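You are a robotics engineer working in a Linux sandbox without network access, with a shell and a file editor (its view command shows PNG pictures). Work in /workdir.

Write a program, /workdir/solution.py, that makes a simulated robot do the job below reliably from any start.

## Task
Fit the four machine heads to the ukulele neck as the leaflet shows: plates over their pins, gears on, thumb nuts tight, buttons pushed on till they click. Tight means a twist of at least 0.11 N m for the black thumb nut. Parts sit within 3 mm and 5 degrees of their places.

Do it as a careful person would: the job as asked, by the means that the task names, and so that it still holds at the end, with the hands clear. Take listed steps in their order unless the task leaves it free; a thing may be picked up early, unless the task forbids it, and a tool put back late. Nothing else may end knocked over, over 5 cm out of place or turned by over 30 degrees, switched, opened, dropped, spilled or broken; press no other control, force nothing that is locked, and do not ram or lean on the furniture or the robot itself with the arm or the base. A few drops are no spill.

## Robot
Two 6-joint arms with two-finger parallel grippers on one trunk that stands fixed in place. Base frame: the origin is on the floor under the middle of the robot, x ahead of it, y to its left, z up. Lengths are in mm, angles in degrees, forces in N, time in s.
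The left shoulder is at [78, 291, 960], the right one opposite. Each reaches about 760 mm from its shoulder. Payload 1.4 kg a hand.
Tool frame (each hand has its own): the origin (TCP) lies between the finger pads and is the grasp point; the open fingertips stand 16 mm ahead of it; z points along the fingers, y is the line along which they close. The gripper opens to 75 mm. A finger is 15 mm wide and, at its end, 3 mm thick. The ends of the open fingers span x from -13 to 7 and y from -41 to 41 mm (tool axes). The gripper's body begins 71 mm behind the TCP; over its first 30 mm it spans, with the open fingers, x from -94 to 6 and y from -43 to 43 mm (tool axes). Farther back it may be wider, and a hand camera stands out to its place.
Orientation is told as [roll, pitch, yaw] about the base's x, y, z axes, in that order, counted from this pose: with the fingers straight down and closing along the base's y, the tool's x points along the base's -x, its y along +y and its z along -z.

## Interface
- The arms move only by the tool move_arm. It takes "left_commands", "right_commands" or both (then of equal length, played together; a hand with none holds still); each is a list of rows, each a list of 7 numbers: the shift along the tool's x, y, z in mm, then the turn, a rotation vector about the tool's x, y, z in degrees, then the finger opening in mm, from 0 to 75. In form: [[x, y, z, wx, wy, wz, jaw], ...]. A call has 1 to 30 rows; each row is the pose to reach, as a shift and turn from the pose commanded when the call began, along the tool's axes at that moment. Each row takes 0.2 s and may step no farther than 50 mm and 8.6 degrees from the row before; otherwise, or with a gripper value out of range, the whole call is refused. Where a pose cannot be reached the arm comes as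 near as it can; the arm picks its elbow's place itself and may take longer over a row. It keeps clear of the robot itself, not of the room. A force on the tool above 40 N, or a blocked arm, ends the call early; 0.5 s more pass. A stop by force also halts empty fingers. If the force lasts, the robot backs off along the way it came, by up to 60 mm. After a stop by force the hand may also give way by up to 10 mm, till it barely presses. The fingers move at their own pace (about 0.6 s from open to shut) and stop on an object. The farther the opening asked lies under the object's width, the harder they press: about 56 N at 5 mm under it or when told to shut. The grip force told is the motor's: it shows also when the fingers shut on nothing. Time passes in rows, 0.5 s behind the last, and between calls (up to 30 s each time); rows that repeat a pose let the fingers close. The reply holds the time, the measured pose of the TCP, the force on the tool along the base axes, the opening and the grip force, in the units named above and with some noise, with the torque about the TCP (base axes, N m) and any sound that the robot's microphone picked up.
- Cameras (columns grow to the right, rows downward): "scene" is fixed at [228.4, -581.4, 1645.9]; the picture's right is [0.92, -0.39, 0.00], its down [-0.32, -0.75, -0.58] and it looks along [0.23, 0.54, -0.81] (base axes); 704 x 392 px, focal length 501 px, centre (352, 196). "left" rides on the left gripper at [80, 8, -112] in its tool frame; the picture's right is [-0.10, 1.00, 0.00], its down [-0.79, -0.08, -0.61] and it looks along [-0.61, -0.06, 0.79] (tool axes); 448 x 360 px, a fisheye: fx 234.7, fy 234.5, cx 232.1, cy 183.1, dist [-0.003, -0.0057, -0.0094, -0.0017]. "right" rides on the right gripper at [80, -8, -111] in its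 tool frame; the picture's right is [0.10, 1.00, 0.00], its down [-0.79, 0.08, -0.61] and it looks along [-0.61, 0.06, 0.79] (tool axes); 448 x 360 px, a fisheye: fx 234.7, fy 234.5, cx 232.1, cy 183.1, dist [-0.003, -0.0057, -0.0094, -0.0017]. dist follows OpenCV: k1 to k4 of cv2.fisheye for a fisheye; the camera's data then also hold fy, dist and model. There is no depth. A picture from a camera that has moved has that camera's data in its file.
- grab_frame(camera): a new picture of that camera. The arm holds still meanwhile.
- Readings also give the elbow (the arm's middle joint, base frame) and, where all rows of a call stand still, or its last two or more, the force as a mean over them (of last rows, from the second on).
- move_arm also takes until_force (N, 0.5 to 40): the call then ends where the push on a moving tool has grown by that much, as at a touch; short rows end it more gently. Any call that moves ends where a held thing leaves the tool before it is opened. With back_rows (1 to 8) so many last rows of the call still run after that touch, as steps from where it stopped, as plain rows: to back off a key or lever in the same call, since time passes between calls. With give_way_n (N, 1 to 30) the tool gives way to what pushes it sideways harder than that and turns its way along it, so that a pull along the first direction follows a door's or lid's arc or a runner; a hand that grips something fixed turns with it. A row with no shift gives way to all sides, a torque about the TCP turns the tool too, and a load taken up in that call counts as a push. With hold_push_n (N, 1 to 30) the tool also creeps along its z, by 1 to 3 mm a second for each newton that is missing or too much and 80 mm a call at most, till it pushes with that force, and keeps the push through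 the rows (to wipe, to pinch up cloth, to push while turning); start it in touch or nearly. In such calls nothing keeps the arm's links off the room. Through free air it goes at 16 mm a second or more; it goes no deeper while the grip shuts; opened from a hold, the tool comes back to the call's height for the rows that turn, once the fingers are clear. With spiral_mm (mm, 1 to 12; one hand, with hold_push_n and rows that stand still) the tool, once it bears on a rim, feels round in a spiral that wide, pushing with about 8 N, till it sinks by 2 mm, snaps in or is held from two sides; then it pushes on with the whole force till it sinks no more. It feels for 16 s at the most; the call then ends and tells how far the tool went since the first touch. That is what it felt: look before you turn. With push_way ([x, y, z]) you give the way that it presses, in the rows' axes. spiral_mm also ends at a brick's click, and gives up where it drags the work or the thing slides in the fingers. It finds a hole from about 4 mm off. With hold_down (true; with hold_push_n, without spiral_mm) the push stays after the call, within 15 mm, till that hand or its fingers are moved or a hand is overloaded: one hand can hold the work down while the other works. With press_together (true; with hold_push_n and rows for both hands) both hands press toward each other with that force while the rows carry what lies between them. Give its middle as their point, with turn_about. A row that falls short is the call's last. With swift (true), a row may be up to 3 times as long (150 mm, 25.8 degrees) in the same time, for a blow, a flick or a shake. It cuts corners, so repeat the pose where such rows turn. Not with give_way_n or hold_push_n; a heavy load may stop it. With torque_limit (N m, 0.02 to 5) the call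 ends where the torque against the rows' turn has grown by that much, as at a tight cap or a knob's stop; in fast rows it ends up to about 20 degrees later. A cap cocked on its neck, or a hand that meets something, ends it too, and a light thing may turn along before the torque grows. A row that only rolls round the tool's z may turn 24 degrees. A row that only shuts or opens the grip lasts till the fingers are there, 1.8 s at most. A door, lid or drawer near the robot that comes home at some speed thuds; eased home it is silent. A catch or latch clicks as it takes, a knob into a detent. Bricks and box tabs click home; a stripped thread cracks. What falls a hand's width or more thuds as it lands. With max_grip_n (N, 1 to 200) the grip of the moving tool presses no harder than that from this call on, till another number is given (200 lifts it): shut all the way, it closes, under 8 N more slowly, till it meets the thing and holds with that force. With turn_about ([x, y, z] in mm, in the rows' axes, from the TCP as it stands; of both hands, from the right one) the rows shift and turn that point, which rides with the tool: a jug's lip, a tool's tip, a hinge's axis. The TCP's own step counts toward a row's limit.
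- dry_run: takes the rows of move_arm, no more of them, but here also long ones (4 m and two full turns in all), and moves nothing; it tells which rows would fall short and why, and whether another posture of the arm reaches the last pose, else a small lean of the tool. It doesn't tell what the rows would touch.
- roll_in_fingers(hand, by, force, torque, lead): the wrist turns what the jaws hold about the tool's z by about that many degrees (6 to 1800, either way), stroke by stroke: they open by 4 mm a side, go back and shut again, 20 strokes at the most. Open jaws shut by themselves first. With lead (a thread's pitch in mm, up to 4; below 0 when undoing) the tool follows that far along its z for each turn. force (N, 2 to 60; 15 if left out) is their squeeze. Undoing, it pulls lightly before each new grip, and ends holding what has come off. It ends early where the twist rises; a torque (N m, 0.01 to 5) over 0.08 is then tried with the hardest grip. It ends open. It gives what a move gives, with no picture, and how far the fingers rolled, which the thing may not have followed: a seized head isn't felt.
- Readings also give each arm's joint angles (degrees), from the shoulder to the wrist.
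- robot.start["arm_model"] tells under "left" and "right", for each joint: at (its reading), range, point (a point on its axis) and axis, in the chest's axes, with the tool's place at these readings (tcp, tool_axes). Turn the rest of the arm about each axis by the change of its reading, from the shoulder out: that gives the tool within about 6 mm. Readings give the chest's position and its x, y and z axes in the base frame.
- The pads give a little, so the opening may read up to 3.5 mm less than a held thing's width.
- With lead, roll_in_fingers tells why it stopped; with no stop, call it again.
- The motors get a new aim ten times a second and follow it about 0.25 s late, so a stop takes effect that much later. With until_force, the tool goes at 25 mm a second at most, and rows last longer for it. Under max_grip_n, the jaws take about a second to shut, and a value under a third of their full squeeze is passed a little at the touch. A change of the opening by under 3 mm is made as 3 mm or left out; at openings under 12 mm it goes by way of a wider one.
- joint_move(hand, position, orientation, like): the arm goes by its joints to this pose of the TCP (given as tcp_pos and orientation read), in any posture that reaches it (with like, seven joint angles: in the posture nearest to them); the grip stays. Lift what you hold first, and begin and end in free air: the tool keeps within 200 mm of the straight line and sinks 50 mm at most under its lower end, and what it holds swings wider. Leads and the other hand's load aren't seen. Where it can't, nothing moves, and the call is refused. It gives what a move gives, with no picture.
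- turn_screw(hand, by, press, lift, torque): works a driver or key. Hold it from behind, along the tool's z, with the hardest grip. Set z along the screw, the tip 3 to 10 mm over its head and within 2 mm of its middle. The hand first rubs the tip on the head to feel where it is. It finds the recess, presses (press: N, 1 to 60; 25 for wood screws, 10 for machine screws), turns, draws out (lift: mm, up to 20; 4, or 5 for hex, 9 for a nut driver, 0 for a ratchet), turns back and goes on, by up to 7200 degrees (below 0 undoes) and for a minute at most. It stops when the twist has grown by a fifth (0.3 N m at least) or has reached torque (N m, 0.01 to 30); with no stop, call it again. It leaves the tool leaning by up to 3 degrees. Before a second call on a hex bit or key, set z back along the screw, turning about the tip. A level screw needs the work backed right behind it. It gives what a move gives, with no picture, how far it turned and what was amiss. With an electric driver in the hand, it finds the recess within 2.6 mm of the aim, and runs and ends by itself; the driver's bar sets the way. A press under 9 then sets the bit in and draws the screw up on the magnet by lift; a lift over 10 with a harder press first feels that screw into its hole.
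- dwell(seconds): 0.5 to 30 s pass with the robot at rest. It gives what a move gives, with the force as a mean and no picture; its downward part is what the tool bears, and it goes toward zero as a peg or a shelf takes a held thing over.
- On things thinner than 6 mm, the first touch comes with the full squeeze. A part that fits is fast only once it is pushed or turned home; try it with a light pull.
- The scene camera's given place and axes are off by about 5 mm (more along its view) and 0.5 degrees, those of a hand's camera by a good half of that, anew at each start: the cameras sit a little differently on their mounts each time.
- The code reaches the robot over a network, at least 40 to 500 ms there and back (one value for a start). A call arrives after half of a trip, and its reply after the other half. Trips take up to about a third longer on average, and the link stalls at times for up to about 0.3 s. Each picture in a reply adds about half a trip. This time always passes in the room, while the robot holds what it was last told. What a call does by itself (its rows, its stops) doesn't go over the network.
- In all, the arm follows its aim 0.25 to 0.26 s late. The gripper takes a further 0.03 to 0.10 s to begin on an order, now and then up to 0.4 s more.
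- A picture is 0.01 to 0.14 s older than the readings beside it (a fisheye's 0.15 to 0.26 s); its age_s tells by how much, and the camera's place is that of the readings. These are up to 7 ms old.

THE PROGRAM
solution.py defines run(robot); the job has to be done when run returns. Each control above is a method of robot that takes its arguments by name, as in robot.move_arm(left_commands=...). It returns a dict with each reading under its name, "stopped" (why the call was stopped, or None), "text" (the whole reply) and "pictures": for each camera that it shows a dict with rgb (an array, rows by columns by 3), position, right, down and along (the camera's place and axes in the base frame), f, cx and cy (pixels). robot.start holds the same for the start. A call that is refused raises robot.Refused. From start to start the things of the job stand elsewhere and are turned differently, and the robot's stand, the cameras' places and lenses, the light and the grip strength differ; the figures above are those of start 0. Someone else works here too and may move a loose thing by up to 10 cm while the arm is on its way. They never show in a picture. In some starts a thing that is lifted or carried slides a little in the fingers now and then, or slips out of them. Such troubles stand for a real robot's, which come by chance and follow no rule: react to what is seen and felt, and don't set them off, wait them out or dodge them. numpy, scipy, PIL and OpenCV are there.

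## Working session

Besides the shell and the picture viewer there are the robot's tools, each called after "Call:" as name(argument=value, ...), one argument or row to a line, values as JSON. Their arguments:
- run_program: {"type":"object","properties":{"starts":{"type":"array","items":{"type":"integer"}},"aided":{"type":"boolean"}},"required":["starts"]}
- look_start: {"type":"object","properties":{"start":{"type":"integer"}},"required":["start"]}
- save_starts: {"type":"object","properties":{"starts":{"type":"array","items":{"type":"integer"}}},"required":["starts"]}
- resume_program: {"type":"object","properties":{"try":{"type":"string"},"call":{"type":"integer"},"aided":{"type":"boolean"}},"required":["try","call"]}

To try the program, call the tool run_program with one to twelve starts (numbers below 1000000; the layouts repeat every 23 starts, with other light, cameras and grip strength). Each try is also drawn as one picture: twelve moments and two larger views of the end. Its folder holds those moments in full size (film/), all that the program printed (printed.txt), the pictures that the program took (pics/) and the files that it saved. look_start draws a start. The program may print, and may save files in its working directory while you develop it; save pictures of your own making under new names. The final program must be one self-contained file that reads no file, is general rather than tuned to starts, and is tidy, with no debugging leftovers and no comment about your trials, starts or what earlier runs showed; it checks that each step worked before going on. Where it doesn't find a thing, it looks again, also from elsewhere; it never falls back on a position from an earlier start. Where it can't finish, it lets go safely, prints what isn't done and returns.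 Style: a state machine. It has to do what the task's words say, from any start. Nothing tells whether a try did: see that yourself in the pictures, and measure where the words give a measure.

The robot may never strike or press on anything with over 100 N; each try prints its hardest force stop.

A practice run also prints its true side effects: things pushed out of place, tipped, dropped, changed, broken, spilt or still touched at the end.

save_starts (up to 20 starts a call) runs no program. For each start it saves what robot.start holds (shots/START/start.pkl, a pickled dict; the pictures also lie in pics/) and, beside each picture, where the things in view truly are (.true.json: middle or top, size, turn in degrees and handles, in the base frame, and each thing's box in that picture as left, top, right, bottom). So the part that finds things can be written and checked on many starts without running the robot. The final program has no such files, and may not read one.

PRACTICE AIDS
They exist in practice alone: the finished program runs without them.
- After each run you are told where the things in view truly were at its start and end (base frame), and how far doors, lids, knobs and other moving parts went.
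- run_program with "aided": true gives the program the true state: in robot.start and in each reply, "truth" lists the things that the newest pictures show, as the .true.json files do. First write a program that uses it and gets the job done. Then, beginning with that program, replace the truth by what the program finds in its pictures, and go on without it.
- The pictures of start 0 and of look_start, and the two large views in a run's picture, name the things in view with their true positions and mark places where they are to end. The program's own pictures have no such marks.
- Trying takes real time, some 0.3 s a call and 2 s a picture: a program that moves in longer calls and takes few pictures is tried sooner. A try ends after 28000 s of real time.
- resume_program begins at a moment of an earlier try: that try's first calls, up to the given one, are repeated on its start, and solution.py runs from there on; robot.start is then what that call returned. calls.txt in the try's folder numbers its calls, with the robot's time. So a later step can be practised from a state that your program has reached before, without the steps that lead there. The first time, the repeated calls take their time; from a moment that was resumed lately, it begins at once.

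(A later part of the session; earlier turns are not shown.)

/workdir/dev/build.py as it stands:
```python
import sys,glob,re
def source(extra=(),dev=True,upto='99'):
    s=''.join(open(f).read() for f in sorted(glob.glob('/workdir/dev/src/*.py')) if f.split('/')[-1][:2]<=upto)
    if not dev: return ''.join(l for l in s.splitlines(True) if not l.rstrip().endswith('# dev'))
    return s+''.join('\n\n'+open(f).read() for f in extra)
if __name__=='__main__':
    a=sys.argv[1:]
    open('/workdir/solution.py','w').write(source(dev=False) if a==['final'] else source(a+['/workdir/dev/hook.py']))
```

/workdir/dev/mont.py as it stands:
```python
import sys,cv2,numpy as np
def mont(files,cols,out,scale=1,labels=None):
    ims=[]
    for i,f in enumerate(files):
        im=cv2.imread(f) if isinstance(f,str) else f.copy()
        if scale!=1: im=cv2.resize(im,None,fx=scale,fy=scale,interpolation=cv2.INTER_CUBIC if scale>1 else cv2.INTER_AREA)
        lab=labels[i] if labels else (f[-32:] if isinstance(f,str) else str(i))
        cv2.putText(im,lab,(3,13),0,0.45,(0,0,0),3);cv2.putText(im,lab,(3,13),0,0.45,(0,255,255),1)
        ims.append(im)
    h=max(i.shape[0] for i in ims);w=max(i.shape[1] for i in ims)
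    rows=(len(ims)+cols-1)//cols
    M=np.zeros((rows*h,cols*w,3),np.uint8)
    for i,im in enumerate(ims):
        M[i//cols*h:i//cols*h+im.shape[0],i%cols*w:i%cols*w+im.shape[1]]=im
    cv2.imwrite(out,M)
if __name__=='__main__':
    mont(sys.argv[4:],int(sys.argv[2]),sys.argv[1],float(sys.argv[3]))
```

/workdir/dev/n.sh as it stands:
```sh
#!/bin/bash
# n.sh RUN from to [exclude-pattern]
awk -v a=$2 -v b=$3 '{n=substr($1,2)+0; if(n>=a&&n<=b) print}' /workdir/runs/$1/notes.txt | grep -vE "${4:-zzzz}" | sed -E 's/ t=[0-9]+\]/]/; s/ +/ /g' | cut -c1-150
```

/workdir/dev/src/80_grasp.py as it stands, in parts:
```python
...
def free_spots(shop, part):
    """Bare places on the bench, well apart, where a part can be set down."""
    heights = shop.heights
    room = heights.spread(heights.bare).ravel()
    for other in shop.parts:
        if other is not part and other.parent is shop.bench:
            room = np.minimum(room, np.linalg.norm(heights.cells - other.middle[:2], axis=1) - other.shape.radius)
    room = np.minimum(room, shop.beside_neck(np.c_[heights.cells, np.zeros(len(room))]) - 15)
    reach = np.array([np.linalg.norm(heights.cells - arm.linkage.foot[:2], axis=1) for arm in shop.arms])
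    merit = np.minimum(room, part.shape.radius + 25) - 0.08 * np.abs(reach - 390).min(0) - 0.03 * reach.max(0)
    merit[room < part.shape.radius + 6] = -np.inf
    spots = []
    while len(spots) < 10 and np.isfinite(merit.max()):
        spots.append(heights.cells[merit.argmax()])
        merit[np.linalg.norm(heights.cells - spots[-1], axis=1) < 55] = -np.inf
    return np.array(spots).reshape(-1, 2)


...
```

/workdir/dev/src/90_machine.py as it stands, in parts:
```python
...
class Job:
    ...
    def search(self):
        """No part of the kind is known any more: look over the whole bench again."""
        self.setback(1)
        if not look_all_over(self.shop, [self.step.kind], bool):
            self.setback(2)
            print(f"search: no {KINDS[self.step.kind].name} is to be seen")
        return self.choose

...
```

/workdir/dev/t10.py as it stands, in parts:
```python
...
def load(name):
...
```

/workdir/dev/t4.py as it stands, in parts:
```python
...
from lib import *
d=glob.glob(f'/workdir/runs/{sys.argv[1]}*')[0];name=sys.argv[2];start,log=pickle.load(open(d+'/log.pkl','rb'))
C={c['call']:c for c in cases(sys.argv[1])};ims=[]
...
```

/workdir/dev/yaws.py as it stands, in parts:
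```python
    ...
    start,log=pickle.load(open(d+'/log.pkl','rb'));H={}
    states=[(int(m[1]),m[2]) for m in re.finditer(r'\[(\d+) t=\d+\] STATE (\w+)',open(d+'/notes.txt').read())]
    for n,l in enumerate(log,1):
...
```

```bash
cd /workdir; cat out/a.txt | tail -5; cat out/b.txt | tail -26 | cut -c1-170; cat > dev/slides.py <<'E'
"python3 dev/slides.py RUN -> pokes with the truth of the nearest nut/gear before and after"
from lib import *
import re
d=glob.glob(f'/workdir/runs/{sys.argv[1]}*')[0];start,log=pickle.load(open(d+'/log.pkl','rb'))
def T(n,p):
    c=[t for t in (log[min(n,len(log))-1][2].get('truth') or []) if 'nut' in t['name'] or 'gear' in t['name']]
    if not c: return None
    t=min(c,key=lambda t:np.linalg.norm(np.array(t['centre'][:2])-p[:2]));return np.round(t['centre']).astype(int).tolist()
p=np.zeros(3)
for l in open(d+'/notes.txt'):
    m=re.match(r'\[(\d+) t=\d+\] (.*)',l)
    if not m: continue
    n,s=int(m[1]),re.sub(' +',' ',m[2])
    if s.startswith(('PLAN','X slide')): p=np.array(re.search(r'\[([^\]]*)\]',s)[1].split(),float)
    if s.startswith(('PLAN','X ','SLIDE','poke','slid','TROUBLE','confirm','FOUND','gap','set down')):
        t=T(n,p) if s.startswith(('poke','slid','set down','TROUBLE')) else ''
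        if t: p=np.array(t,float)
        print(n,s[:125],t)
E
python3 dev/slides.py 030_start56
```

```text
        not unscreened(shop, view.camera[:3, 3], place[None] + (0, 0, 2))[0], np.linalg.norm(view.camera[:3, 3] - place)))
  File "solution.py", line 1374, in <genexpr>
    views = sorted((view for view in views if view.colours(place[None])[1][0] and (view.anchored or not perched)), key=lambda view: (
                                                                                   ^^^^^^^^^^^^^
AttributeError: 'View' object has no attribute 'anchored'
0 15 neck [540.  17. 785.] 1 min {'plate': 0.73, 'gear': 0.83, 'nut': 0.9, 'button': 1.0} MISS [('brass gear', [596.0, -118.0], [])] EXTRA []
1 16 neck [562. -38. 783.] 1 min {'plate': 0.74, 'gear': 0.81, 'nut': 0.98, 'button': 0.97} MISS [('yaw', 'button', -113)] EXTRA []
2 16 neck [ 438. -109.  791.] -3 min {'plate': 0.81, 'gear': 0.59, 'nut': 0.8, 'button': 0.99} MISS [] EXTRA []
3 16 neck [485.   4. 792.] -1 min {'plate': 0.74, 'gear': 0.66, 'nut': 0.93, 'button': 1.0} MISS [('yaw', 'button', -113)] EXTRA []
4 16 neck [445.   9. 785.] 0 min {'plate': 0.74, 'gear': 0.49, 'nut': 0.81, 'button': 0.97} MISS [('yaw', 'button', -117)] EXTRA []
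5 15 neck [540. -41. 782.] 0 min {'plate': 0.79, 'gear': 0.67, 'nut': 0.89, 'button': 1.0} MISS [] EXTRA [('nut', 1.0, [609, -59]), ('button', 0.58, [831, 108])]
6 16 neck [440. -87. 793.] 0 min {'plate': 0.72, 'gear': 0.86, 'nut': 0.87, 'button': 1.0} MISS [] EXTRA [('button', 0.62, [40, -80])]
7 16 neck [498.   7. 784.] 0 min {'plate': 0.68, 'gear': 0.92, 'nut': 1.0, 'button': 0.98} MISS [] EXTRA []
8 15 neck [441. -49. 783.] -1 min {'plate': 0.77, 'gear': 0.85, 'nut': 0.58, 'button': 1.0} MISS [] EXTRA [('nut', 0.97, [649, 144]), ('nut', 0.57, [300, 283]), ('button'
9 16 neck [537. -57. 784.] -2 min {'plate': 0.7, 'gear': 0.81, 'nut': 0.87, 'button': 0.99} MISS [] EXTRA []
10 16 neck [503.  11. 783.] 0 min {'plate': 0.77, 'gear': 0.79, 'nut': 0.99, 'button': 0.97} MISS [('yaw', 'button', -110)] EXTRA []
11 16 neck [544.  10. 784.] 0 min {'plate': 0.7, 'gear': 0.78, 'nut': 0.93, 'button': 0.99} MISS [] EXTRA []
12 15 neck [483. -40. 784.] 0 min {'plate': 0.74, 'gear': 0.91, 'nut': 0.79, 'button': 1.0} MISS [] EXTRA [('nut', 0.94, [539, -72])]
13 15 neck [448.   9. 788.] 0 min {'plate': 0.74, 'gear': 0.76, 'nut': 1.0, 'button': 1.0} MISS [] EXTRA [('nut', 0.88, [510, -50])]
14 16 neck [ 425. -347.  790.] -46 min {'plate': 0.62, 'gear': 0.85, 'nut': 0.84, 'button': 0.95} MISS [('yaw', 'button', -113)] EXTRA []
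15 16 neck [538. -56. 786.] -2 min {'plate': 0.79, 'gear': 0.8, 'nut': 0.79, 'button': 0.99} MISS [('yaw', 'button', 114)] EXTRA []
16 15 neck [448. -41. 784.] 0 min {'plate': 0.8, 'gear': 0.55, 'nut': 0.9, 'button': 1.0} MISS [] EXTRA [('gear', 0.95, [668, 147]), ('button', 0.69, [741, -343]), ('nut'
17 16 neck [553. -50. 783.] -1 min {'plate': 0.79, 'gear': 0.71, 'nut': 0.96, 'button': 1.0} MISS [('yaw', 'button', -121)] EXTRA []
18 16 neck [479. 292. 787.] 45 min {'plate': 0.71, 'gear': 0.8, 'nut': 0.9, 'button': 1.0} MISS [] EXTRA [('nut', 0.62, [203, 662])]
19 16 neck [442. -93. 787.] 0 min {'plate': 0.8, 'gear': 0.72, 'nut': 0.63, 'button': 1.0} MISS [] EXTRA [('button', 0.69, [24, -85])]
20 16 neck [534. -46. 792.] 0 min {'plate': 0.69, 'gear': 0.71, 'nut': 0.85, 'button': 0.96} MISS [('yaw', 'button', -140)] EXTRA []
21 15 neck [539. -42. 787.] 0 min {'plate': 0.78, 'gear': 0.75, 'nut': 0.83, 'button': 1.0} MISS [] EXTRA [('gear', 0.83, [588, -121]), ('button', 0.69, [833, 114]), ('bu
22 16 neck [558. -60. 787.] -2 min {'plate': 0.73, 'gear': 0.87, 'nut': 0.95, 'button': 1.0} MISS [] EXTRA [('button', 0.6, [527, 215])]
72 FOUND ('gear', 0.9, 417.0, 101.0) ('gear', 0.88, 410.0, -8.0) 
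72 PLAN nut aside [462.5 -84.88 739.45] left 0.0 -30.0 True inf inf [480.67 -23.13 794.26] -149.88 
72 SLIDE 15.85 [-15. 25.98 0. ] [-0. -6.3 0. ] 
88 FOUND ('nut', 0.97, 463.0, -84.0) 
88 PLAN nut aside [463.26 -84.36 741.62] left 0.0 -30.0 True inf inf [480.6 -21.95 796.43] -149.98 
88 SLIDE 16.91 [-15. 25.98 0. ] [-0. -6.3 0. ] 
95 poke [-1.84 -5.48 8.09] [-0. -6.3 0. ] [-1. 1. 2.1] [455, -86, 745]
96 slid [-20.14 26.58 -0. ] [-15. 25.98 0. ] [ 1. -2.4 3. ] [453, -84, 745]
99 confirm nut 0.0 0.0 [ 5.1 -5.1 0. 0. 0. 0. ] True 
99 TROUBLE the thumb nut has not come along [453, -84, 745]
113 FOUND ('nut', 0.92, 461.0, -82.0) 
113 X slide 6.3 [308.6 212.31 742.87] [-35.36 -35.36 0. ] [4.45 4.45 0. ] 8.7 
116 confirm nut 1.0 0.92 [ 0.02 0.04 0. 0. 0. -0. ] True 
119 poke [5.6 5.05 9.49] [4.45 4.45 0. ] [ 0.2 -0.2 3.9] [304, 209, 745]
120 slid [-29.87 -24.22 -0. ] [-24.75 -24.75 0. ] [-0.3 0.1 -0.6] [300, 203, 745]
123 confirm nut 0.0 0.0 [0. 0. 0. 0. 0. 0.] True 
123 TROUBLE the thumb nut has not come along [300, 203, 745]
130 FOUND ('nut', 1.0, 403.0, 157.0) ('nut', 0.98, 304.0, 204.0) 
130 X slide 0 [403.35 157.34 742.15] [-35.36 35.36 0. ] [4.45 4.45 0. ] 8.7 
132 confirm nut 1.0 0.89 [0.02 0.01 0. 0. 0. 0. ] True 
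135 poke [ 6.15 4.52 10.14] [4.45 4.45 0. ] [-0.2 -0.5 3.5] [399, 154, 745]
136 slid [-37.88 31.73 -0. ] [-24.75 24.75 0. ] [ 1.6 -1.4 0.5] [398, 156, 745]
139 confirm nut 0.0 0.0 [ 5.1 -0. 0. 0. 0. -0. ] True 
139 TROUBLE the thumb nut has not come along [398, 156, 745]
145 FOUND ('nut', 1.0, 402.0, 158.0) ('nut', 1.0, 304.0, 205.0) 
145 X slide 6.3 [585.01 202.42 741.91] [-50. 0. 0.] [6.3 0. 0. ] 9.89 
147 confirm nut 1.0 0.83 [ 0.03 -0. 0. 0. 0. -0. ] True 
150 poke [4.56 0.76 8.09] [6.3 0. 0. ] [-0.5 0. 2.5] [579, 199, 745]
151 slid [-30.38 0.97 -0. ] [-35. 0. 0.] [2.4 0.8 2.7] [556, 201, 745]
154 confirm nut 1.0 0.79 [0.07 0.01 0. 0. 0. 0. ] True 
157 poke [4.89 0.81 8.49] [6.3 0. 0. ] [-0.9 0.5 2.4] [556, 201, 745]
158 slid [-21.04 -0.18 -0. ] [-26.01 -1.21 -0. ] [1.8 0.6 1.9] [542, 201, 745]
161 confirm nut 1.0 0.83 [0.08 0.01 0. 0. 0. 0. ] True 
164 poke [4.66 1.27 8.66] [6.3 0. 0. ] [ 0. -0.1 2.6] [542, 201, 745]
165 slid [-9.71 -1.19 -0. ] [-11.21 -1.28 -0. ] [ 2.1 -1.1 2.1] [539, 201, 745]
168 confirm nut 1.0 0.82 [0.07 0.01 0. 0. 0. 0. ] True 
168 X slide None [541.29 204. 741.99] [-48.3 -12.94 0. ] [0. 0. 0.] 8.7 
171 confirm nut 1.0 0.91 [ 0.02 0.02 0. 0. 0. -0. ] True 
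174 poke [-0.56 -0.43 9.16] [0. 0. 0.] [ 0.3 -0.2 2.1] [537, 202, 745]
175 slid [-37.2 -9.18 -0. ] [-33.81 -9.06 0. ] [2.6 0.4 1.4] [535, 201, 745]
178 confirm nut 1.0 0.86 [ 0.02 -0.03 0. 0. 0. -0. ] True 
181 poke [-0.6 -0.24 8.73] [0. 0. 0.] [-2.4 0.1 2.8] [535, 201, 745]
182 slid [-36.8 -8.62 -0. ] [-33.61 -9.77 -0. ] [ 1.9 -0.1 2.6] [533, 200, 745]
185 confirm nut 1.0 0.89 [ 0.01 -0. 0. 0. 0. -0. ] True 
188 poke [-0.3 -1.13 9.04] [0. 0. 0.] [-1. -0.1 2.8] [533, 200, 745]
189 slid [-36.69 -8.88 -0. ] [-33.65 -9.61 0. ] [ 2.6 -0.9 1.4] [520, 193, 748]
192 confirm nut 1.0 0.77 [ 0.12 2.13 0. 0. 0. 30.81] False 
192 X right it 
192 PLAN nut aside [521.58 197.55 746.18] left 0.0 15.0 False 14.23 2.72 [285. -24. 737.08] -120.0 
195 confirm nut 0.95 0.5 [ 3.18 -0.13 0. 0. 0. -30.09] False 
195 X slide -6.3 [524.14 197.77 742.26] [-35.36 -35.36 0. ] [-4.45 -4.45 0. ] 8.97 
197 confirm nut 1.0 0.81 [-1.87 -0.47 0. 0. 0. 30.35] False 
197 X right it 
197 PLAN nut aside [521.61 196.75 746.47] left 0.0 10.0 False 13.99 2.88 [285. -24. 737.37] -120.0 
199 confirm nut 1.0 0.87 [-0.04 -0.01 0. 0. 0. 0.07] True 
204 gap 15.6 49.9 
209 set down at 3.9 [0.9 0.4 3.6] [446, 148, 750]
211 X slide 4.45 [445.95 144.65 742.36] [50. 0. 0.] [-4.45 4.45 0. ] 8.72 
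213 confirm nut 1.0 0.9 [ 0.09 -0.07 0. 0. 0. -75. ] True 
216 poke [ 2.87 5.1 10.46] [-4.45 4.45 0. ] [ 0.4 -0.3 3.9] [448, 153, 745]
217 slid [43.22 1.39 -0. ] [35. 0. 0.] [-3. 0.8 0.8] [450, 153, 745]
220 confirm nut 1.0 0.92 [ 0. 0. 0. 0. 0. -75.] True 
223 poke [ 3.5 4.66 10.16] [-4.45 4.45 0. ] [-1.1 0.8 3.1] [450, 153, 745]
224 slid [42.33 -0.72 -0. ] [35. -0.18 -0. ] [-0.7 1.1 0.1] [451, 152, 745]
227 confirm nut 1.0 0.93 [ 0. 0. 0. 0. 0. -75.] True 
230 poke [ 4.38 4.84 10.17] [-4.45 4.45 0. ] [-0.4 -0.8 2.3] [451, 152, 745]
231 slid [41.49 0.32 -0. ] [34.99 1.02 -0. ] [-1.1 -0.5 0.4] [455, 151, 745]
234 confirm nut 1.0 0.93 [ -0.01 0.01 0. 0. 0. -75. ] True 
237 poke [3.43 5.79 9.6 ] [-4.45 4.45 0. ] [-2.4 0.5 2.9] [455, 151, 745]
238 slid [42.67 2.61 -0. ] [34.95 1.84 -0. ] [-3.2 0.4 0.8] [459, 152, 745]
241 confirm nut 1.0 0.96 [ -0. 0.01 0. 0. 0. -75. ] True 
```

```bash
cd /workdir; python3 dev/slides.py 030_start46 | head -42; echo; python3 dev/slides.py 030_start51 | head -30
```

```text
69 FOUND ('nut', 0.98, 569.0, 142.0) ('nut', 0.96, 510.0, 121.0) 
77 FOUND ('nut', 0.98, 567.0, 142.0) ('nut', 0.97, 509.0, 122.0) ('nut', 0.94, 593.0, 34.0) 
77 PLAN plate aside [456.71 -1.51 745.42] right 0.0 35.0 False 20.3 5.35 [356.9 -26.05 739.27] 0.0 
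80 confirm plate 0.73 0.53 [ 0.24 0.04 0. 0. 0. -0.11] True 
85 gap 6.0 55.5 
90 set down at 0.84 [-0.3 -1.2 4.4] [515, 114, 745]
92 PLAN gear aside [ 595.12 -109.4 744.05] left 0.0 -30.0 True inf inf [565.1 -16.78 791.9 ] -178.99 
92 SLIDE 20.37 [ 18.12 -67.61 0. ] [0. 0. 0.] 
102 FOUND ('gear', 0.74, 595.0, -109.0) 
102 PLAN gear aside [ 594.62 -109.1 744.43] left 0.0 -30.0 True inf inf [565.11 -16.57 792.27] -179.01 
102 SLIDE 20.77 [ 18.12 -67.61 0. ] [0. 0. 0.] 
107 poke [-0.94 0.29 6.23] [0. 0. 0.] [0.5 0.6 3.8] [596, -118, 744]
108 slid [ 17.86 -71.12 -0. ] [ 18.12 -67.61 0. ] [-3.6 0.1 2. ] [613, -184, 744]
111 PLAN gear aside [ 612.49 -180.21 744.41] right 0.0 25.0 False 30.39 14.62 [405. 84. 740.41] 0.0 
122 FOUND ('gear', 0.91, 612.0, -176.0) 
122 PLAN gear aside [ 611.5 -175.72 744.7 ] right 0.0 25.0 False 31.55 15.79 [405. 84. 740.7] 0.0 
129 gap 23.2 55.5 
134 set down at 0.44 [ 0.2 -0.1 3.4] [515, 114, 745]
136 PLAN nut aside [593.48 34.49 745.78] left 0.0 -30.0 True inf inf [563.89 51.39 800.61] 90.98 
136 SLIDE 52.47 [ 0. 130. 0.] [6.3 0. 0. ] 
138 TROUBLE the left arm ended early: stopped in row 19 (left hand): the force on the tool passed its limit at 40 N (the readings [574, 133, 745]
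151 FOUND ('nut', 1.0, 593.0, 38.0) ('nut', 0.92, 567.0, 143.0) ('nut', 0.88, 509.0, 122.0) 
151 PLAN nut aside [593.15 38.48 744.89] left 0.0 -30.0 True inf inf [563.62 51.72 799.72] 91.01 
151 SLIDE 59.05 [ 0. 100. 0.] [6.3 0. 0. ] 
157 poke [13.1 1.48 6.32] [6.3 0. 0. ] [ 0.2 -1.1 2.4] [574, 133, 745]
158 slid [-3.68 39.42 -0. ] [ 0. 35. 0.] [ 4.3 -1.7 0. ] [574, 133, 745]
161 confirm nut 1.0 0.81 [ 0.1 -0.31 0. 0. 0. 0. ] True 
164 poke [13.77 0.87 7.52] [6.3 0. 0. ] [ 4.1 -0.9 2. ] [574, 133, 745]
165 slid [-1.37 39.5 -0. ] [ 0.56 35. 0. ] [ 2.6 -1.7 0.8] [574, 133, 745]
168 confirm nut 0.79 0.7 [-0.17 0.11 0. 0. 0. -0. ] True 
171 poke [13.95 1.58 6.59] [6.3 0. 0. ] [ 1. -0.3 1.4] [574, 133, 745]
172 slid [-5.04 41.4 -0. ] [ 0.67 34.99 0. ] [-0.8 -0.4 1.5] [574, 133, 745]
175 confirm nut 0.0 0.0 [-1.75 -5.2 0. 0. 0. -0. ] True 
175 TROUBLE the thumb nut has not come along [574, 133, 745]
189 FOUND ('nut', 0.99, 567.0, 146.0) ('nut', 0.96, 509.0, 125.0) ('nut', 0.94, 603.0, 208.0) 
197 FOUND ('nut', 0.99, 566.0, 147.0) ('nut', 0.94, 508.0, 126.0) ('nut', 0.93, 602.0, 208.0) ('nut', 0.88, 593.0, 40.0) 
197 X slide 6.3 [602.43 208.09 743.45] [-50. 0. 0.] [6.3 0. 0. ] 9.8 
201 confirm nut 0.95 0.85 [ 0.02 -0.03 0. 0. 0. -0. ] True 
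204 poke [2.04 0.01 6.96] [6.3 0. 0. ] [-0.9 -0.2 2. ] [612, 193, 745]
205 slid [-43.1 2.54 -0. ] [-35. 0. 0.] [ 2.5 -0.7 0.7] [596, 197, 748]
208 confirm nut 0.98 0.73 [ -1.34 2.19 0. 0. 0. 169.74] False 
208 X right it 

56 PLAN nut aside [608.97 -54.57 736.45] left 0.0 -30.0 True inf inf [563.44 -71.82 791.25] -179.45 
56 SLIDE 21.63 [ -0. -130. 0.] [0. 6.3 0. ] 
72 FOUND ('nut', 0.95, 607.0, -57.0) 
72 PLAN nut aside [607.11 -56.62 740.33] left 0.0 -30.0 True inf inf [563.22 -70.71 795.12] -179.46 
72 SLIDE 22.66 [ -0. -130. 0.] [4.45 4.45 0. ] 
78 poke [2.28 3.03 6.44] [4.45 4.45 0. ] [-1.1 -0.7 1.7] [613, -60, 745]
79 slid [ 0.13 -31.19 -0. ] [ 0. -35. 0.] [0.9 1.7 2.4] [614, -85, 745]
85 poke [1.72 3.92 6.13] [4.45 4.45 0. ] [0. 0.4 1.7] [614, -85, 745]
86 slid [ 1.59 -32.45 0. ] [ -0.05 -35. -0. ] [2.9 1. 1.5] [615, -117, 745]
92 poke [3.03 3.34 7.61] [4.45 4.45 0. ] [-0.6 0.2 2.7] [615, -117, 745]
93 slid [ -3.53 -37.25 -0. ] [ -0.91 -34.99 -0. ] [-3. 0.7 1.7] [615, -119, 745]
99 poke [-0.63 -0.01 -2.02] [4.45 4.45 0. ] [ 0.1 -0.4 0.9] [615, -119, 745]
100 TROUBLE the fingertip finds no thumb nut [615, -119, 745]
112 FOUND ('nut', 1.0, 610.0, -114.0) 
112 X slide 6.3 [461.47 132.67 741.53] [50. 0. 0.] [-6.3 0. 0. ] 8.7 
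116 confirm nut 1.0 0.85 [-0. 0. 0. 0. 0. -0.] True 
119 poke [-7.29 -1.3 8.74] [-6.3 0. 0. ] [-0.7 -0.4 2.4] [469, 130, 745]
120 slid [34.23 -0.18 -0. ] [35. 0. 0.] [-0.6 0.9 -0.2] [483, 130, 745]
123 confirm nut 1.0 0.87 [-0.03 -0.02 0. 0. 0. -0. ] True 
126 poke [-5.82 0.07 9.02] [-6.3 0. 0. ] [1.5 0.1 3.7] [483, 130, 745]
127 slid [33.57 -2.28 -0. ] [34.58 0.53 -0. ] [-1.9 -0.4 2.3] [499, 129, 746]
130 confirm nut 1.0 0.88 [-0.03 -0.02 0. 0. 0. 0. ] True 
133 poke [-7.03 0.28 8.73] [-6.3 0. 0. ] [ 0.5 -0.5 3. ] [499, 129, 745]
134 slid [15.13 1.06 0. ] [17.32 1.48 0. ] [-2.6 0.3 1. ] [505, 130, 745]
137 confirm nut 1.0 0.93 [-0.02 -0.01 0. 0. 0. -0. ] True 
140 poke [-7.42 -0.12 8.67] [-6.3 0. 0. ] [ 0.3 -0.3 2.5] [505, 130, 745]
141 slid [ 7.95 1.21 -0. ] [10.91 1.06 -0. ] [-1.8 0. 2.1] [508, 130, 745]
144 confirm nut 1.0 0.84 [-0.01 -0.02 0. 0. 0. -0. ] True 
144 X slide 0 [599.94 141.58 744.02] [-50. 0. 0.] [0. 6.3 0. ] 9.92 
146 confirm nut 1.0 0.85 [ 0.01 0.03 0. 0. 0. -0. ] True 
```

```bash
cd /workdir; python3 dev/slides.py 030_start58 | cut -c1-150 | head -90
```

```text
56 PLAN button aside [424.14 27.66 742.47] right 0.0 45.0 False 20.22 6.41 [294. 12. 738.02] 60.0 
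59 confirm button 1.0 0.8 [ 0.02 -0.07 0. 0. 0. -2.13] True 
64 gap 25.8 54.9 
69 set down at 0.43 [-0.3 -0.2 4.6] [461, 77, 744]
71 PLAN plate aside [404.88 -31.89 745.54] right 0.0 35.0 False 18.7 5.46 [ 365.05 -102.1 739.39] 90.0 
73 confirm plate 0.71 0.47 [ 0.18 -0.12 0. 0. 0. 1.05] True 
78 gap 6.1 56.5 
83 set down at -0.13 [-0.3 -0.2 2.7] [461, 77, 744]
85 PLAN nut aside [541.87 -71.63 745.06] left 0.0 -30.0 True inf inf [509.42 -73.3 799.96] -179.86 
85 SLIDE 18.64 [ -0. -100. 0.] [4.45 4.45 0. ] 
102 FOUND ('nut', 0.86, 543.0, -72.0) ('nut', 0.71, 507.0, -198.0) 
102 PLAN nut aside [543.08 -71.67 745.82] left 0.0 -30.0 True inf inf [509.17 -73.4 800.7 ] -179.95 
102 SLIDE 18.02 [ 12.94 -48.3 0. ] [0. 6.3 0. ] 
104 confirm nut 1.0 0.69 [-0.11 0.22 0. 0. 0. -0. ] True 
107 poke [-0.17 6.28 9.93] [0. 6.3 0. ] [2.4 0.7 2.7] [552, -72, 745]
108 slid [ 3.98 -37.28 -0. ] [ 9.06 -33.81 0. ] [-2.7 0. 0.7] [553, -75, 745]
111 confirm nut 1.0 0.72 [-0.09 0.34 0. 0. 0. -0. ] True 
114 poke [-0.7 5.61 8.55] [0. 6.3 0. ] [-0.2 -0.4 2.1] [553, -75, 745]
115 slid [ 4.33 -38.83 -0. ] [ 9.87 -33.58 -0. ] [0.4 0.9 0.3] [554, -77, 745]
118 confirm nut 0.97 0.73 [-0. 0.01 0. 0. 0. -0. ] True 
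121 poke [-0.86 6.48 8.57] [0. 6.3 0. ] [0.8 0.6 3. ] [554, -77, 745]
122 slid [ 4.04 -38.41 -0. ] [ 9.48 -33.69 -0. ] [-1.8 1.2 1.3] [555, -79, 745]
125 confirm nut 0.77 0.57 [ 0. 0.19 0. 0. 0. -0. ] True 
128 poke [-1.55 5.57 8.44] [0. 6.3 0. ] [-1.5 0.9 2.3] [555, -79, 745]
129 slid [ 3.53 -35.61 -0. ] [ 9.62 -33.09 -0. ] [-2. 1. 1.6] [556, -80, 745]
132 confirm nut 0.94 0.75 [-0.02 0. 0. 0. 0. -0. ] True 
132 PLAN nut aside [547.77 -88.73 746.1 ] right 0.0 15.0 False 33.88 22.26 [273. -33. 741.1] 60.0 
148 FOUND ('nut', 1.0, 547.0, -84.0) 
148 PLAN nut aside [546.65 -84.27 746.55] left 0.0 -30.0 True inf inf [508.97 -78.11 801.43] 179.52 
148 SLIDE 14.64 [ -0. -50. 0.] [0. 6.3 0. ] 
154 poke [-0.62 6.33 8.33] [0. 6.3 0. ] [0.7 0.2 3. ] [528, 90, 745]
155 slid [ -1.59 -30.39 -0. ] [ 0. -35. 0.] [1.1 1.8 3.5] [528, 90, 745]
161 poke [-0.62 5.26 8.19] [0. 6.3 0. ] [1.1 1.2 3. ] [528, 90, 745]
162 slid [ -4.91 -27.49 -0. ] [ 1.59 -19.61 0. ] [0.6 1.9 1. ] [528, 90, 745]
165 PLAN nut aside [ 540.14 -142.15 746.53] right 0.0 10.0 False 27.99 16.79 [273. -33. 741.53] 60.0 
180 FOUND ('nut', 0.99, 544.0, -104.0) ('nut', 0.81, 508.0, -193.0) 
180 X right it 
180 PLAN nut aside [ 507.76 -192.97 750.77] left 0.0 -30.0 True inf inf [463.45 -9.83 801.57] -0.52 
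180 SLIDE 126.67 [ 25. -43.3 0. ] [6.3 0. 0. ] 
197 FOUND ('nut', 1.0, 545.0, -103.0) ('nut', 0.79, 508.0, -205.0) 
197 X right it 
197 PLAN nut aside [ 507.97 -204.59 751.1 ] left 0.0 -30.0 True inf inf [463.39 -9.85 801.9 ] -0.52 
197 SLIDE 123.1 [ 25.88 -96.59 0. ] [6.3 0. 0. ] 
213 FOUND ('nut', 0.99, 544.0, -105.0) ('nut', 0.58, 509.0, -351.0) 
213 X slide 6.3 [262.79 72.1 747.1 ] [50. 0. 0.] [-6.3 0. 0. ] 8.7 
217 confirm nut 1.0 0.86 [-0.01 -0.05 0. 0. 0. 0. ] True 
220 poke [-5.6 0.51 9.88] [-6.3 0. 0. ] [-0.3 0.8 1.2] [274, 72, 745]
221 slid [35.71 -1.13 -0. ] [35. 0. 0.] [-0.8 1.3 0.4] [279, 72, 745]
224 confirm nut 1.0 0.83 [-0.01 -0.05 0. 0. 0. 0. ] True 
227 poke [-5.75 -0.7 9.96] [-6.3 0. 0. ] [-0.2 0.1 2.4] [279, 72, 745]
228 slid [34.72 1.04 -0. ] [35. 0.4 -0. ] [-1.1 0.2 0. ] [284, 72, 745]
231 confirm nut 1.0 0.83 [ 0.02 -0.05 0. 0. 0. 0. ] True 
234 poke [-5.68 -0.19 10.36] [-6.3 0. 0. ] [ 0.3 -0.2 3.2] [284, 72, 745]
235 slid [37.38 -0.22 -0. ] [34.99 1.01 -0. ] [0.3 0.7 0. ] [288, 72, 745]
238 confirm nut 1.0 0.88 [0. 0.02 0. 0. 0. 0. ] True 
241 poke [-4.94 -0.64 10.17] [-6.3 0. 0. ] [-0.1 -0.7 4.3] [288, 72, 745]
242 slid [28.87 3.76 -0. ] [33.94 1.33 -0. ] [-1.1 0.9 2.8] [308, 71, 745]
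245 confirm nut 1.0 0.88 [ 0. -0.04 0. 0. 0. 0. ] True 
245 X slide 0 [298.82 68.93 746.55] [ 35.36 -35.36 0. ] [-4.45 -4.45 0. ] 8.7 
247 confirm nut 1.0 0.82 [-0.02 -0.02 0. 0. 0. 0. ] True 
250 poke [-4.36 -3.94 10.47] [-4.45 -4.45 0. ] [-0.4 0.2 3.2] [308, 71, 745]
251 slid [ 25.73 -28.69 -0. ] [ 24.75 -24.75 0. ] [-0.8 0.9 -0.1] [308, 69, 745]
254 confirm nut 1.0 0.89 [-0.01 -0. 0. 0. 0. 0. ] True 
257 poke [-3.97 -4.46 10.6 ] [-4.45 -4.45 0. ] [-0.5 0.7 2.4] [308, 69, 745]
258 slid [ 28.55 -30.59 -0. ] [ 25.3 -24.18 0. ] [-0.5 -0.1 -0.2] [311, 66, 745]
261 confirm nut 1.0 0.89 [-0.01 0. 0. 0. 0. 0. ] True 
264 poke [-3.89 -4.09 10.44] [-4.45 -4.45 0. ] [0.4 0.5 3.1] [311, 66, 745]
265 slid [ 28.15 -30.01 -0. ] [ 25.71 -23.75 0. ] [-1.1 2. 0.5] [316, 60, 745]
268 confirm nut 1.0 0.91 [-0.01 0. 0. 0. 0. -0. ] True 
271 poke [-3.85 -4.23 10.64] [-4.45 -4.45 0. ] [ 0.1 -0.2 3.8] [316, 60, 745]
272 slid [ 29.5 -30.25 -0. ] [ 26.48 -22.88 0. ] [-0.8 0.2 -0.7] [317, 58, 745]
275 confirm nut 0.0 0.0 [ 0. -5.1 0. 0. 0. 0. ] True 
275 TROUBLE the thumb nut has not come along [317, 58, 745]
281 FOUND ('nut', 0.84, 309.0, 54.0) 
281 X slide 6.3 [622.77 140.07 745.04] [-50. 0. 0.] [6.3 0. 0. ] 10.75 
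283 confirm nut 1.0 0.8 [ 0.04 0.06 0. 0. 0. -0. ] True 
286 poke [2.88 0.94 7.02] [6.3 0. 0. ] [-1.7 0.1 2.3] [635, 139, 745]
287 slid [-37.49 5.02 -0. ] [-35. 0. 0.] [ 3.4 -0.7 1.5] [633, 140, 745]
290 confirm nut 1.0 0.8 [ 0.02 -0.11 0. 0. 0. -0. ] True 
293 poke [4. 1.51 7.35] [6.3 0. 0. ] [ 2. -0.2 2. ] [632, 140, 745]
294 slid [-31.18 -0.94 0. ] [-35. -0.24 0. ] [1.6 0.2 2.9] [610, 144, 745]
297 confirm nut 1.0 0.81 [ 0. -0.01 0. 0. 0. 0. ] True 
300 poke [3.67 1.57 7.71] [6.3 0. 0. ] [-0.4 0. 2.7] [609, 144, 745]
301 slid [-18.14 -4.47 0. ] [-22.42 -2.62 -0. ] [ 1.7 -0.3 2.6] [600, 143, 745]
304 confirm nut 1.0 0.84 [ 0.02 -0.02 0. 0. 0. 0. ] True 
307 poke [4.23 0.7 8.42] [6.3 0. 0. ] [-0.2 0.4 2.5] [599, 143, 745]
308 slid [-9.71 -1.4 -0. ] [-12.17 -1.69 -0. ] [0. 0.8 3.5] [597, 143, 745]
311 confirm nut 1.0 0.84 [ 0.01 -0.02 0. 0. 0. -0. ] True 
311 X slide None [517.08 90.35 745.06] [-43.3 25. 0. ] [0. 0. 0.] 8.7 
314 confirm nut 1.0 0.91 [ 0.01 -0.01 0. 0. 0. -0. ] True 
```

```bash
cd /workdir; cat dev/lib.py | head -80; cat dev/refresh.py; bash dev/n.sh 030_start46 134 141; grep -n "40 N" runs/030_start58/notes.txt | cut -c1-100; bash dev/n.sh 030_start58 350 371 "see"
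```

```text
import os;os.environ.setdefault("OMP_NUM_THREADS","1");os.environ.setdefault("OPENBLAS_NUM_THREADS","1")
import sys,json,pickle,time,os,glob
sys.path.insert(0,'/workdir/dev')
from build import source
from mont import mont
_own=os.environ.get('SOL')
if _own: exec(compile(open(glob.glob(f'/workdir/runs/{_own}*')[0]+'/solution.py').read().split('import pickle as _pickle')[0],'own.py','exec'))
else: exec(compile(source(),'solution.py','exec'))
np.set_printoptions(suppress=True,precision=2,linewidth=190)
_LOG=[(0,0,{})]
def note(*a,**k): pass
def trace(*a,**k): pass
def overlay(rgb,uv,size=380,cols=None,half=None):
    m=(uv.min(0)+uv.max(0))/2;h=half or np.clip(np.ptp(uv,axis=0).max()/2+8,20,230);z=size/2/h
    M=np.array([[-z,0,size/2+z*m[0]],[0,-z,size/2+z*m[1]]]);im=cv2.warpAffine(np.ascontiguousarray(rgb[...,::-1]),M,(size,size),flags=cv2.INTER_CUBIC)
    for i,p in enumerate(uv@M[:,:2].T+M[:,2]):
        if cols is not False: cv2.circle(im,tuple((p*16).astype(int)),18,(0,255,0) if cols is None else cols[i],-1,cv2.LINE_AA,4)
    return im
def show(tr,pose,size=380,half=None,dots=True):
    P,N,M=tr.outline(pose)
    rgb=(255*(tr.picture.light/255)**(1/2.2)).round().astype(np.uint8)
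    if len(P)<2: return cv2.resize(rgb[::-1,::-1,::-1],(size,size))
    uv,n=tr.pixels(pose,P,N);d,w=tr.picture.edges(uv,n,M,1.5)
    return overlay(rgb,uv,size,dots and [(0,255,0) if a>.3 and abs(b)<1.2 else (255,0,255) for a,b in zip(w,d)],half)
def sheet(ims,cols=5,path='/workdir/out/m.png'):
    ims=list(ims)
    while len(ims)%cols and len(ims)>cols: ims.append(0*ims[0])
    cv2.imwrite(path,np.vstack([np.hstack(ims[i:i+cols]) for i in range(0,len(ims),cols)]))
def label(im,text):
    for k,t in enumerate(text.split('\n')): cv2.putText(im,t,(3,14+15*k),0,.45,(255,255,0),1,cv2.LINE_AA)
    return im
def cases(pattern='*',**want):
    return [c for f in sorted(glob.glob(f'/workdir/out/cases/{pattern}.pkl')) for c in pickle.load(open(f,'rb')) if all(c[k]==v for k,v in want.items())]
def case_tracker(c,shape):
    pic=Picture(dict(c['data'],rgb=cv2.imread(c['file'])[...,::-1].copy()),c['colour'],0)
    table=dict(SHAPES,NECK=NECK,LEAFLET=LEAFLET,PLATFORM=PLATFORM,fingers=finger_shape(round(c['gap'],1)))
    return Tracker(pic,shape,[(table[n],p) for n,p in c['screens']])
def plot(series,size=(250,230),title='',lim=None):
    "series: list of (x,y) arrays"
    im=np.full((size[1],size[0],3),40,np.uint8);X=np.concatenate([np.ravel(s[0]) for s in series]);Y=np.concatenate([np.ravel(s[1]) for s in series])
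    lo,hi=(np.array([X.min(),Y.min()]),np.array([X.max(),Y.max()])) if lim is None else map(np.array,lim)
    f=lambda x,y:np.c_[10+(x-lo[0])/(hi[0]-lo[0]+1e-9)*(size[0]-20),size[1]-10-(y-lo[1])/(hi[1]-lo[1]+1e-9)*(size[1]-45)].astype(np.int32)
    cv2.polylines(im,[f(np.array([lo[0],hi[0]]),np.zeros(2)),f(np.zeros(2),np.array([lo[1],hi[1]]))],False,(90,90,90))
    for (x,y),c in zip(series,itertools.cycle([(0,255,0),(0,160,255),(255,200,0),(255,0,255),(255,255,255),(0,0,255)])):
        p=f(np.asarray(x),np.asarray(y));cv2.polylines(im,[p],False,c,1,cv2.LINE_AA)
        for a in p: cv2.circle(im,tuple(map(int,a)),2,c,-1)
    cv2.rectangle(im,(0,0),size,(0,0,0),2)
    return label(im,f'{title}\nx {lo[0]:.1f}..{hi[0]:.1f} y {lo[1]:.2f}..{hi[1]:.2f}')
def load_shop(layout):
    "a shop as surveyed, without views"
    s=pickle.load(open(f'/workdir/out/shops/{layout}.pkl','rb'))
    class R: start=s['start']
    shop=Shop(R())
    for k,v in s['arms'].items(): shop.belief.mean[shop.belief.blocks[k]]=v
    shop.bench=Thing(shop.belief,'bench',None,None,s['bench'],np.zeros(6))
    shop.neck=Thing(shop.belief,'neck',NECK,shop.bench,inverse(s['bench'])@s['neck'],np.zeros(6))
    shop.leaflet=Thing(shop.belief,'leaflet',LEAFLET,shop.bench,inverse(s['bench'])@s['leaflet'],np.zeros(6))
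    for kind,pose,trust in s['parts']:
        p=Thing(shop.belief,kind,SHAPES[kind],shop.bench,inverse(s['bench'])@pose,np.zeros(6));p.trust=trust;shop.parts.append(p)
    shop.heights=Heights.__new__(Heights);shop.heights.__dict__.update(s['heights'])
    return shop
NAMES={'machine head':'plate','brass gear':'gear','black thumb nut':'nut','tuning button':'button'}
def truths(layout):
    out={}
    for f in glob.glob(f'/workdir/shots/{layout}/pics/*.true.json'):
        d=json.load(open(f));d=d if isinstance(d,list) else next(v for v in d.values() if isinstance(v,list))
        for t in d: out[t['name'],tuple(t['centre'])]=t
    return list(out.values())
def load_views(layout,when='late'):
    s=pickle.load(open(f'/workdir/out/shops/v{layout}.pkl','rb'));w=s[when]
    class R: start=s['start']
    shop=Shop(R())
    for k,v in w['arms'].items(): shop.belief.mean[shop.belief.blocks[k]]=v
    shop.bench=Thing(shop.belief,'bench',None,None,w['bench'],np.zeros(6))
    shop.neck=Thing(shop.belief,'neck',NECK,shop.bench,inverse(w['bench'])@w['neck'],np.zeros(6))
    for c in s['views'][:w['count']]:
        arm=shop.arms[SIDES.index(c['side'])];v=View(Picture(dict(c['data'],rgb=cv2.imread(c['file'])[...,::-1].copy()),c['colour']),arm)
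        v.q=c['q'];v.fingers=finger_shape(round(c['gap'],1));v.n=c['n'];shop.survey.append(v)
    return shop
from lib import *
import sys
for L in map(int,sys.argv[1:]):
    t=time.time();shop=load_views(L);find_leaflet(shop);shop.heights=Heights(shop);shop.heights.leave_out([])
    take_stock(shop,shop.survey,KINDS,shop.neck.pose[:3,3],480);shop.heights=Heights(shop)
    state=dict(start=shop.robot.start,mean=shop.belief.mean,
        arms={(a.side,n):shop.belief.mean[shop.belief.blocks[a.side,n]] for a in shop.arms for n in ArmModel.DOUBTS},
        bench=shop.bench.pose,neck=shop.neck.pose,leaflet=shop.leaflet.pose,parts=[(p.kind,p.pose,p.trust) for p in shop.parts],
        heights={k:v for k,v in shop.heights.__dict__.items()})
    pickle.dump(state,open(f'/workdir/out/shops/{L}.pkl','wb'));print(L,round(time.time()-t),flush=True)
[134] set down at 0.44 [ 0.2 -0.1 3.4]
[136] STATE choose
[136] STATE approach
[136] PLAN nut aside [593.48 34.49 745.78] left 0.0 -30.0 True inf inf [563.89 51.39 800.61] 90.98
[136] SLIDE 52.47 [ 0. 130. 0.] [6.3 0. 0. ]
[136] STATE slide_out
[138] TROUBLE the left arm ended early: stopped in row 19 (left hand): the force on the tool passed its limit at 40 N (the readings are from after the
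[138] STATE recover
[138] STATE find_again
[140] see neck ok sup 0.94 n 221 sur 0.8 [-0.51 -0.5 0.44 -0.06 0.04 0.01]
257:[318 t=1116] TROUBLE the left arm ended early: stopped in row 7 (left hand): the force on the to
[350] slid [-26.56 -15.38 -0. ] [-24.75 -24.75 0. ] [2.3 1.9 2.7]
[353] confirm nut 1.0 0.88 [ 0.03 -0.03 0. 0. 0. -0. ] True
[356] poke [-5.94 -3.64 9.11] [-4.45 -4.45 0. ] [-0.6 0.2 3.4]
[357] slid [-25.43 -15.84 -0. ] [-24.17 -25.31 -0. ] [2.3 1.1 1.8]
[360] confirm nut 1.0 0.75 [ 0.31 2.51 0. 0. 0. 31.89] False
[360] STATE choose
[360] X right it
[360] STATE approach
[360] PLAN nut aside [574.17 133.61 749.08] left 0.0 20.0 False 15.41 3.48 [348. 30. 739.98] 0.0
[363] confirm nut 1.0 0.76 [ 3.98 -0.2 0. 0. 0. -31.57] False
[363] STATE choose
[363] X slide 4.45 [578.16 135.24 745.01] [-35.36 -35.36 0. ] [0. 6.3 0. ] 9.97
[363] STATE slide_out
[366] confirm nut 1.0 0.78 [ 0.72 2.92 0. 0. 0. 30.51] False
[366] STATE choose
[366] X right it
[366] STATE approach
[366] PLAN nut aside [576.63 136.32 749.01] left 0.0 20.0 False 15.43 3.51 [348. 30. 739.91] 0.0
[369] confirm nut 0.95 0.72 [ 3.94 -0.32 0. 0. 0. -32.49] False
[369] STATE choose
[369] STATE finish
[370] STATE report
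```

```bash
cd /workdir; bash dev/n.sh 030_start58 311 322 "zzz"; python3 - <<'E'
import sys;sys.path.insert(0,'dev')
from lib import *
for run,calls in (('030_start46',(136,137,138,139)),('030_start58',(316,317,318,319))):
    start,log=pickle.load(open(f'runs/{run}/log.pkl','rb'))
    for n in calls:
        l=log[n-1];r=l[2]
        k=[k for k in l[1] if 'commands' in k]
        print(run,n,l[0],k,len(l[1][k[0]]) if k else '',{s:(r.get('left_'+s)) for s in ('tcp_pos','orientation','force','wrist_torque','joint angles','elbow')},r.get('heard'))
    print(start['arm_model']['left']['range'])
E
```

```text
[311] see nut ok sup 1.00 n 41 sur 1.4 [ 6.78 0.64 -0.98 0. 0.08 -0.01]
[311] confirm nut 1.0 0.84 [ 0.01 -0.02 0. 0. 0. -0. ] True
[311] STATE choose
[311] X slide None [517.08 90.35 745.06] [-43.3 25. 0. ] [0. 0. 0.] 8.7
[311] STATE slide_out
[314] see neck ok sup 0.90 n 69 sur 1.5 [-1.29 1.81 -1.58 0.27 -0.2 -0.14]
[314] see nut ok sup 1.00 n 41 sur 1.4 [ 1.65 -4.11 -0.24 -0.06 -0.01 -0.1 ]
[314] confirm nut 1.0 0.91 [ 0.01 -0.01 0. 0. 0. -0. ] True
[317] poke [0.72 2.03 9.51] [0. 0. 0.] [ 2. -1.2 3.2]
[318] TROUBLE the left arm ended early: stopped in row 7 (left hand): the force on the tool passed its limit at 40 N (the readings are from after the 
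[318] STATE recover
[320] STATE find_again
030_start46 136 move_arm ['right_commands'] 13 {'tcp_pos': [302.5, 346.0, 1008.1], 'orientation': [-2.2, -3.4, 10.7], 'force': [-0.7, 0.3, 0.1], 'wrist_torque': [0.0, 0.0, 0.04], 'joint angles': [-12.0, 1.3, 0.0, 96.5, 78.9, 87.7, -1.3], 'elbow': [84.9, 305.1, 1224.1]} None
030_start46 137 move_arm ['right_commands'] 20 {'tcp_pos': [302.5, 345.9, 1008.1], 'orientation': [-2.2, -3.4, 10.7], 'force': [0.5, 0.1, 0.2], 'wrist_torque': [0.01, -0.04, 0.0], 'joint angles': [-12.0, 1.3, 0.0, 96.5, 78.9, 87.7, -1.3], 'elbow': [84.9, 305.1, 1224.1]} None
030_start46 138 move_arm ['left_commands'] 28 {'tcp_pos': [608.6, 48.9, 806.9], 'orientation': [-44.6, -29.6, -10.2], 'force': [-2.5, 0.9, -0.2], 'wrist_torque': [-0.01, 0.0, -0.03], 'joint angles': [13.6, 75.3, 0.0, 36.0, 36.3, 47.1, 4.1], 'elbow': [328.0, 234.8, 1026.9]} None
030_start46 139 move_arm ['left_commands'] 23 {'tcp_pos': [535.2, 5.8, 868.7], 'orientation': [-2.1, -25.0, -31.9], 'force': [0.6, -0.2, 0.8], 'wrist_torque': [-0.02, 0.02, 0.0], 'joint angles': [31.1, 58.5, 0.0, 43.6, 52.8, 87.6, -0.7], 'elbow': [269.9, 173.1, 1097.9]} None
[[-148.0, 173.0], [-88.0, 118.0], [0.0, 0.0], [2.0, 175.0], [-88.0, 88.0], [2.0, 178.0], [-118.0, 118.0]]
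030_start58 316 move_arm ['left_commands'] 11 {'tcp_pos': [534.9, 89.3, 773.9], 'orientation': [-5.7, -0.1, 66.6], 'force': [-0.8, 0.1, 0.1], 'wrist_torque': [0.01, 0.01, 0.05], 'joint angles': [18.9, 62.6, 0.0, 56.9, 54.9, 89.6, 85.5], 'elbow': [300.9, 217.1, 1081.9]} None
030_start58 317 move_arm ['left_commands'] 16 {'tcp_pos': [534.9, 91.0, 768.9], 'orientation': [-5.4, -0.3, 66.7], 'force': [2.0, -1.2, 3.2], 'wrist_torque': [-0.01, 0.03, 0.02], 'joint angles': [18.9, 63.2, 0.0, 56.9, 54.5, 89.9, 85.6], 'elbow': [302.0, 216.8, 1079.0]} None
030_start58 318 move_arm ['left_commands'] 8 {'tcp_pos': [504.9, 103.2, 758.5], 'orientation': [-2.7, -0.3, 66.3], 'force': [-0.2, -0.4, -1.0], 'wrist_torque': [0.03, 0.02, 0.03], 'joint angles': [18.7, 58.5, 0.0, 68.4, 50.4, 90.0, 85.0], 'elbow': [292.0, 220.7, 1098.2]} None
030_start58 319 move_arm ['left_commands'] 5 {'tcp_pos': [503.8, 103.9, 758.5], 'orientation': [-2.5, -0.3, 66.2], 'force': [0.0, -0.7, 1.1], 'wrist_torque': [-0.02, 0.05, 0.03], 'joint angles': [18.7, 58.5, 0.0, 68.4, 50.6, 90.0, 84.8], 'elbow': [292.0, 220.7, 1098.2]} None
[[-148.0, 173.0], [-88.0, 118.0], [0.0, 0.0], [2.0, 175.0], [-88.0, 88.0], [2.0, 178.0], [-118.0, 118.0]]
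```

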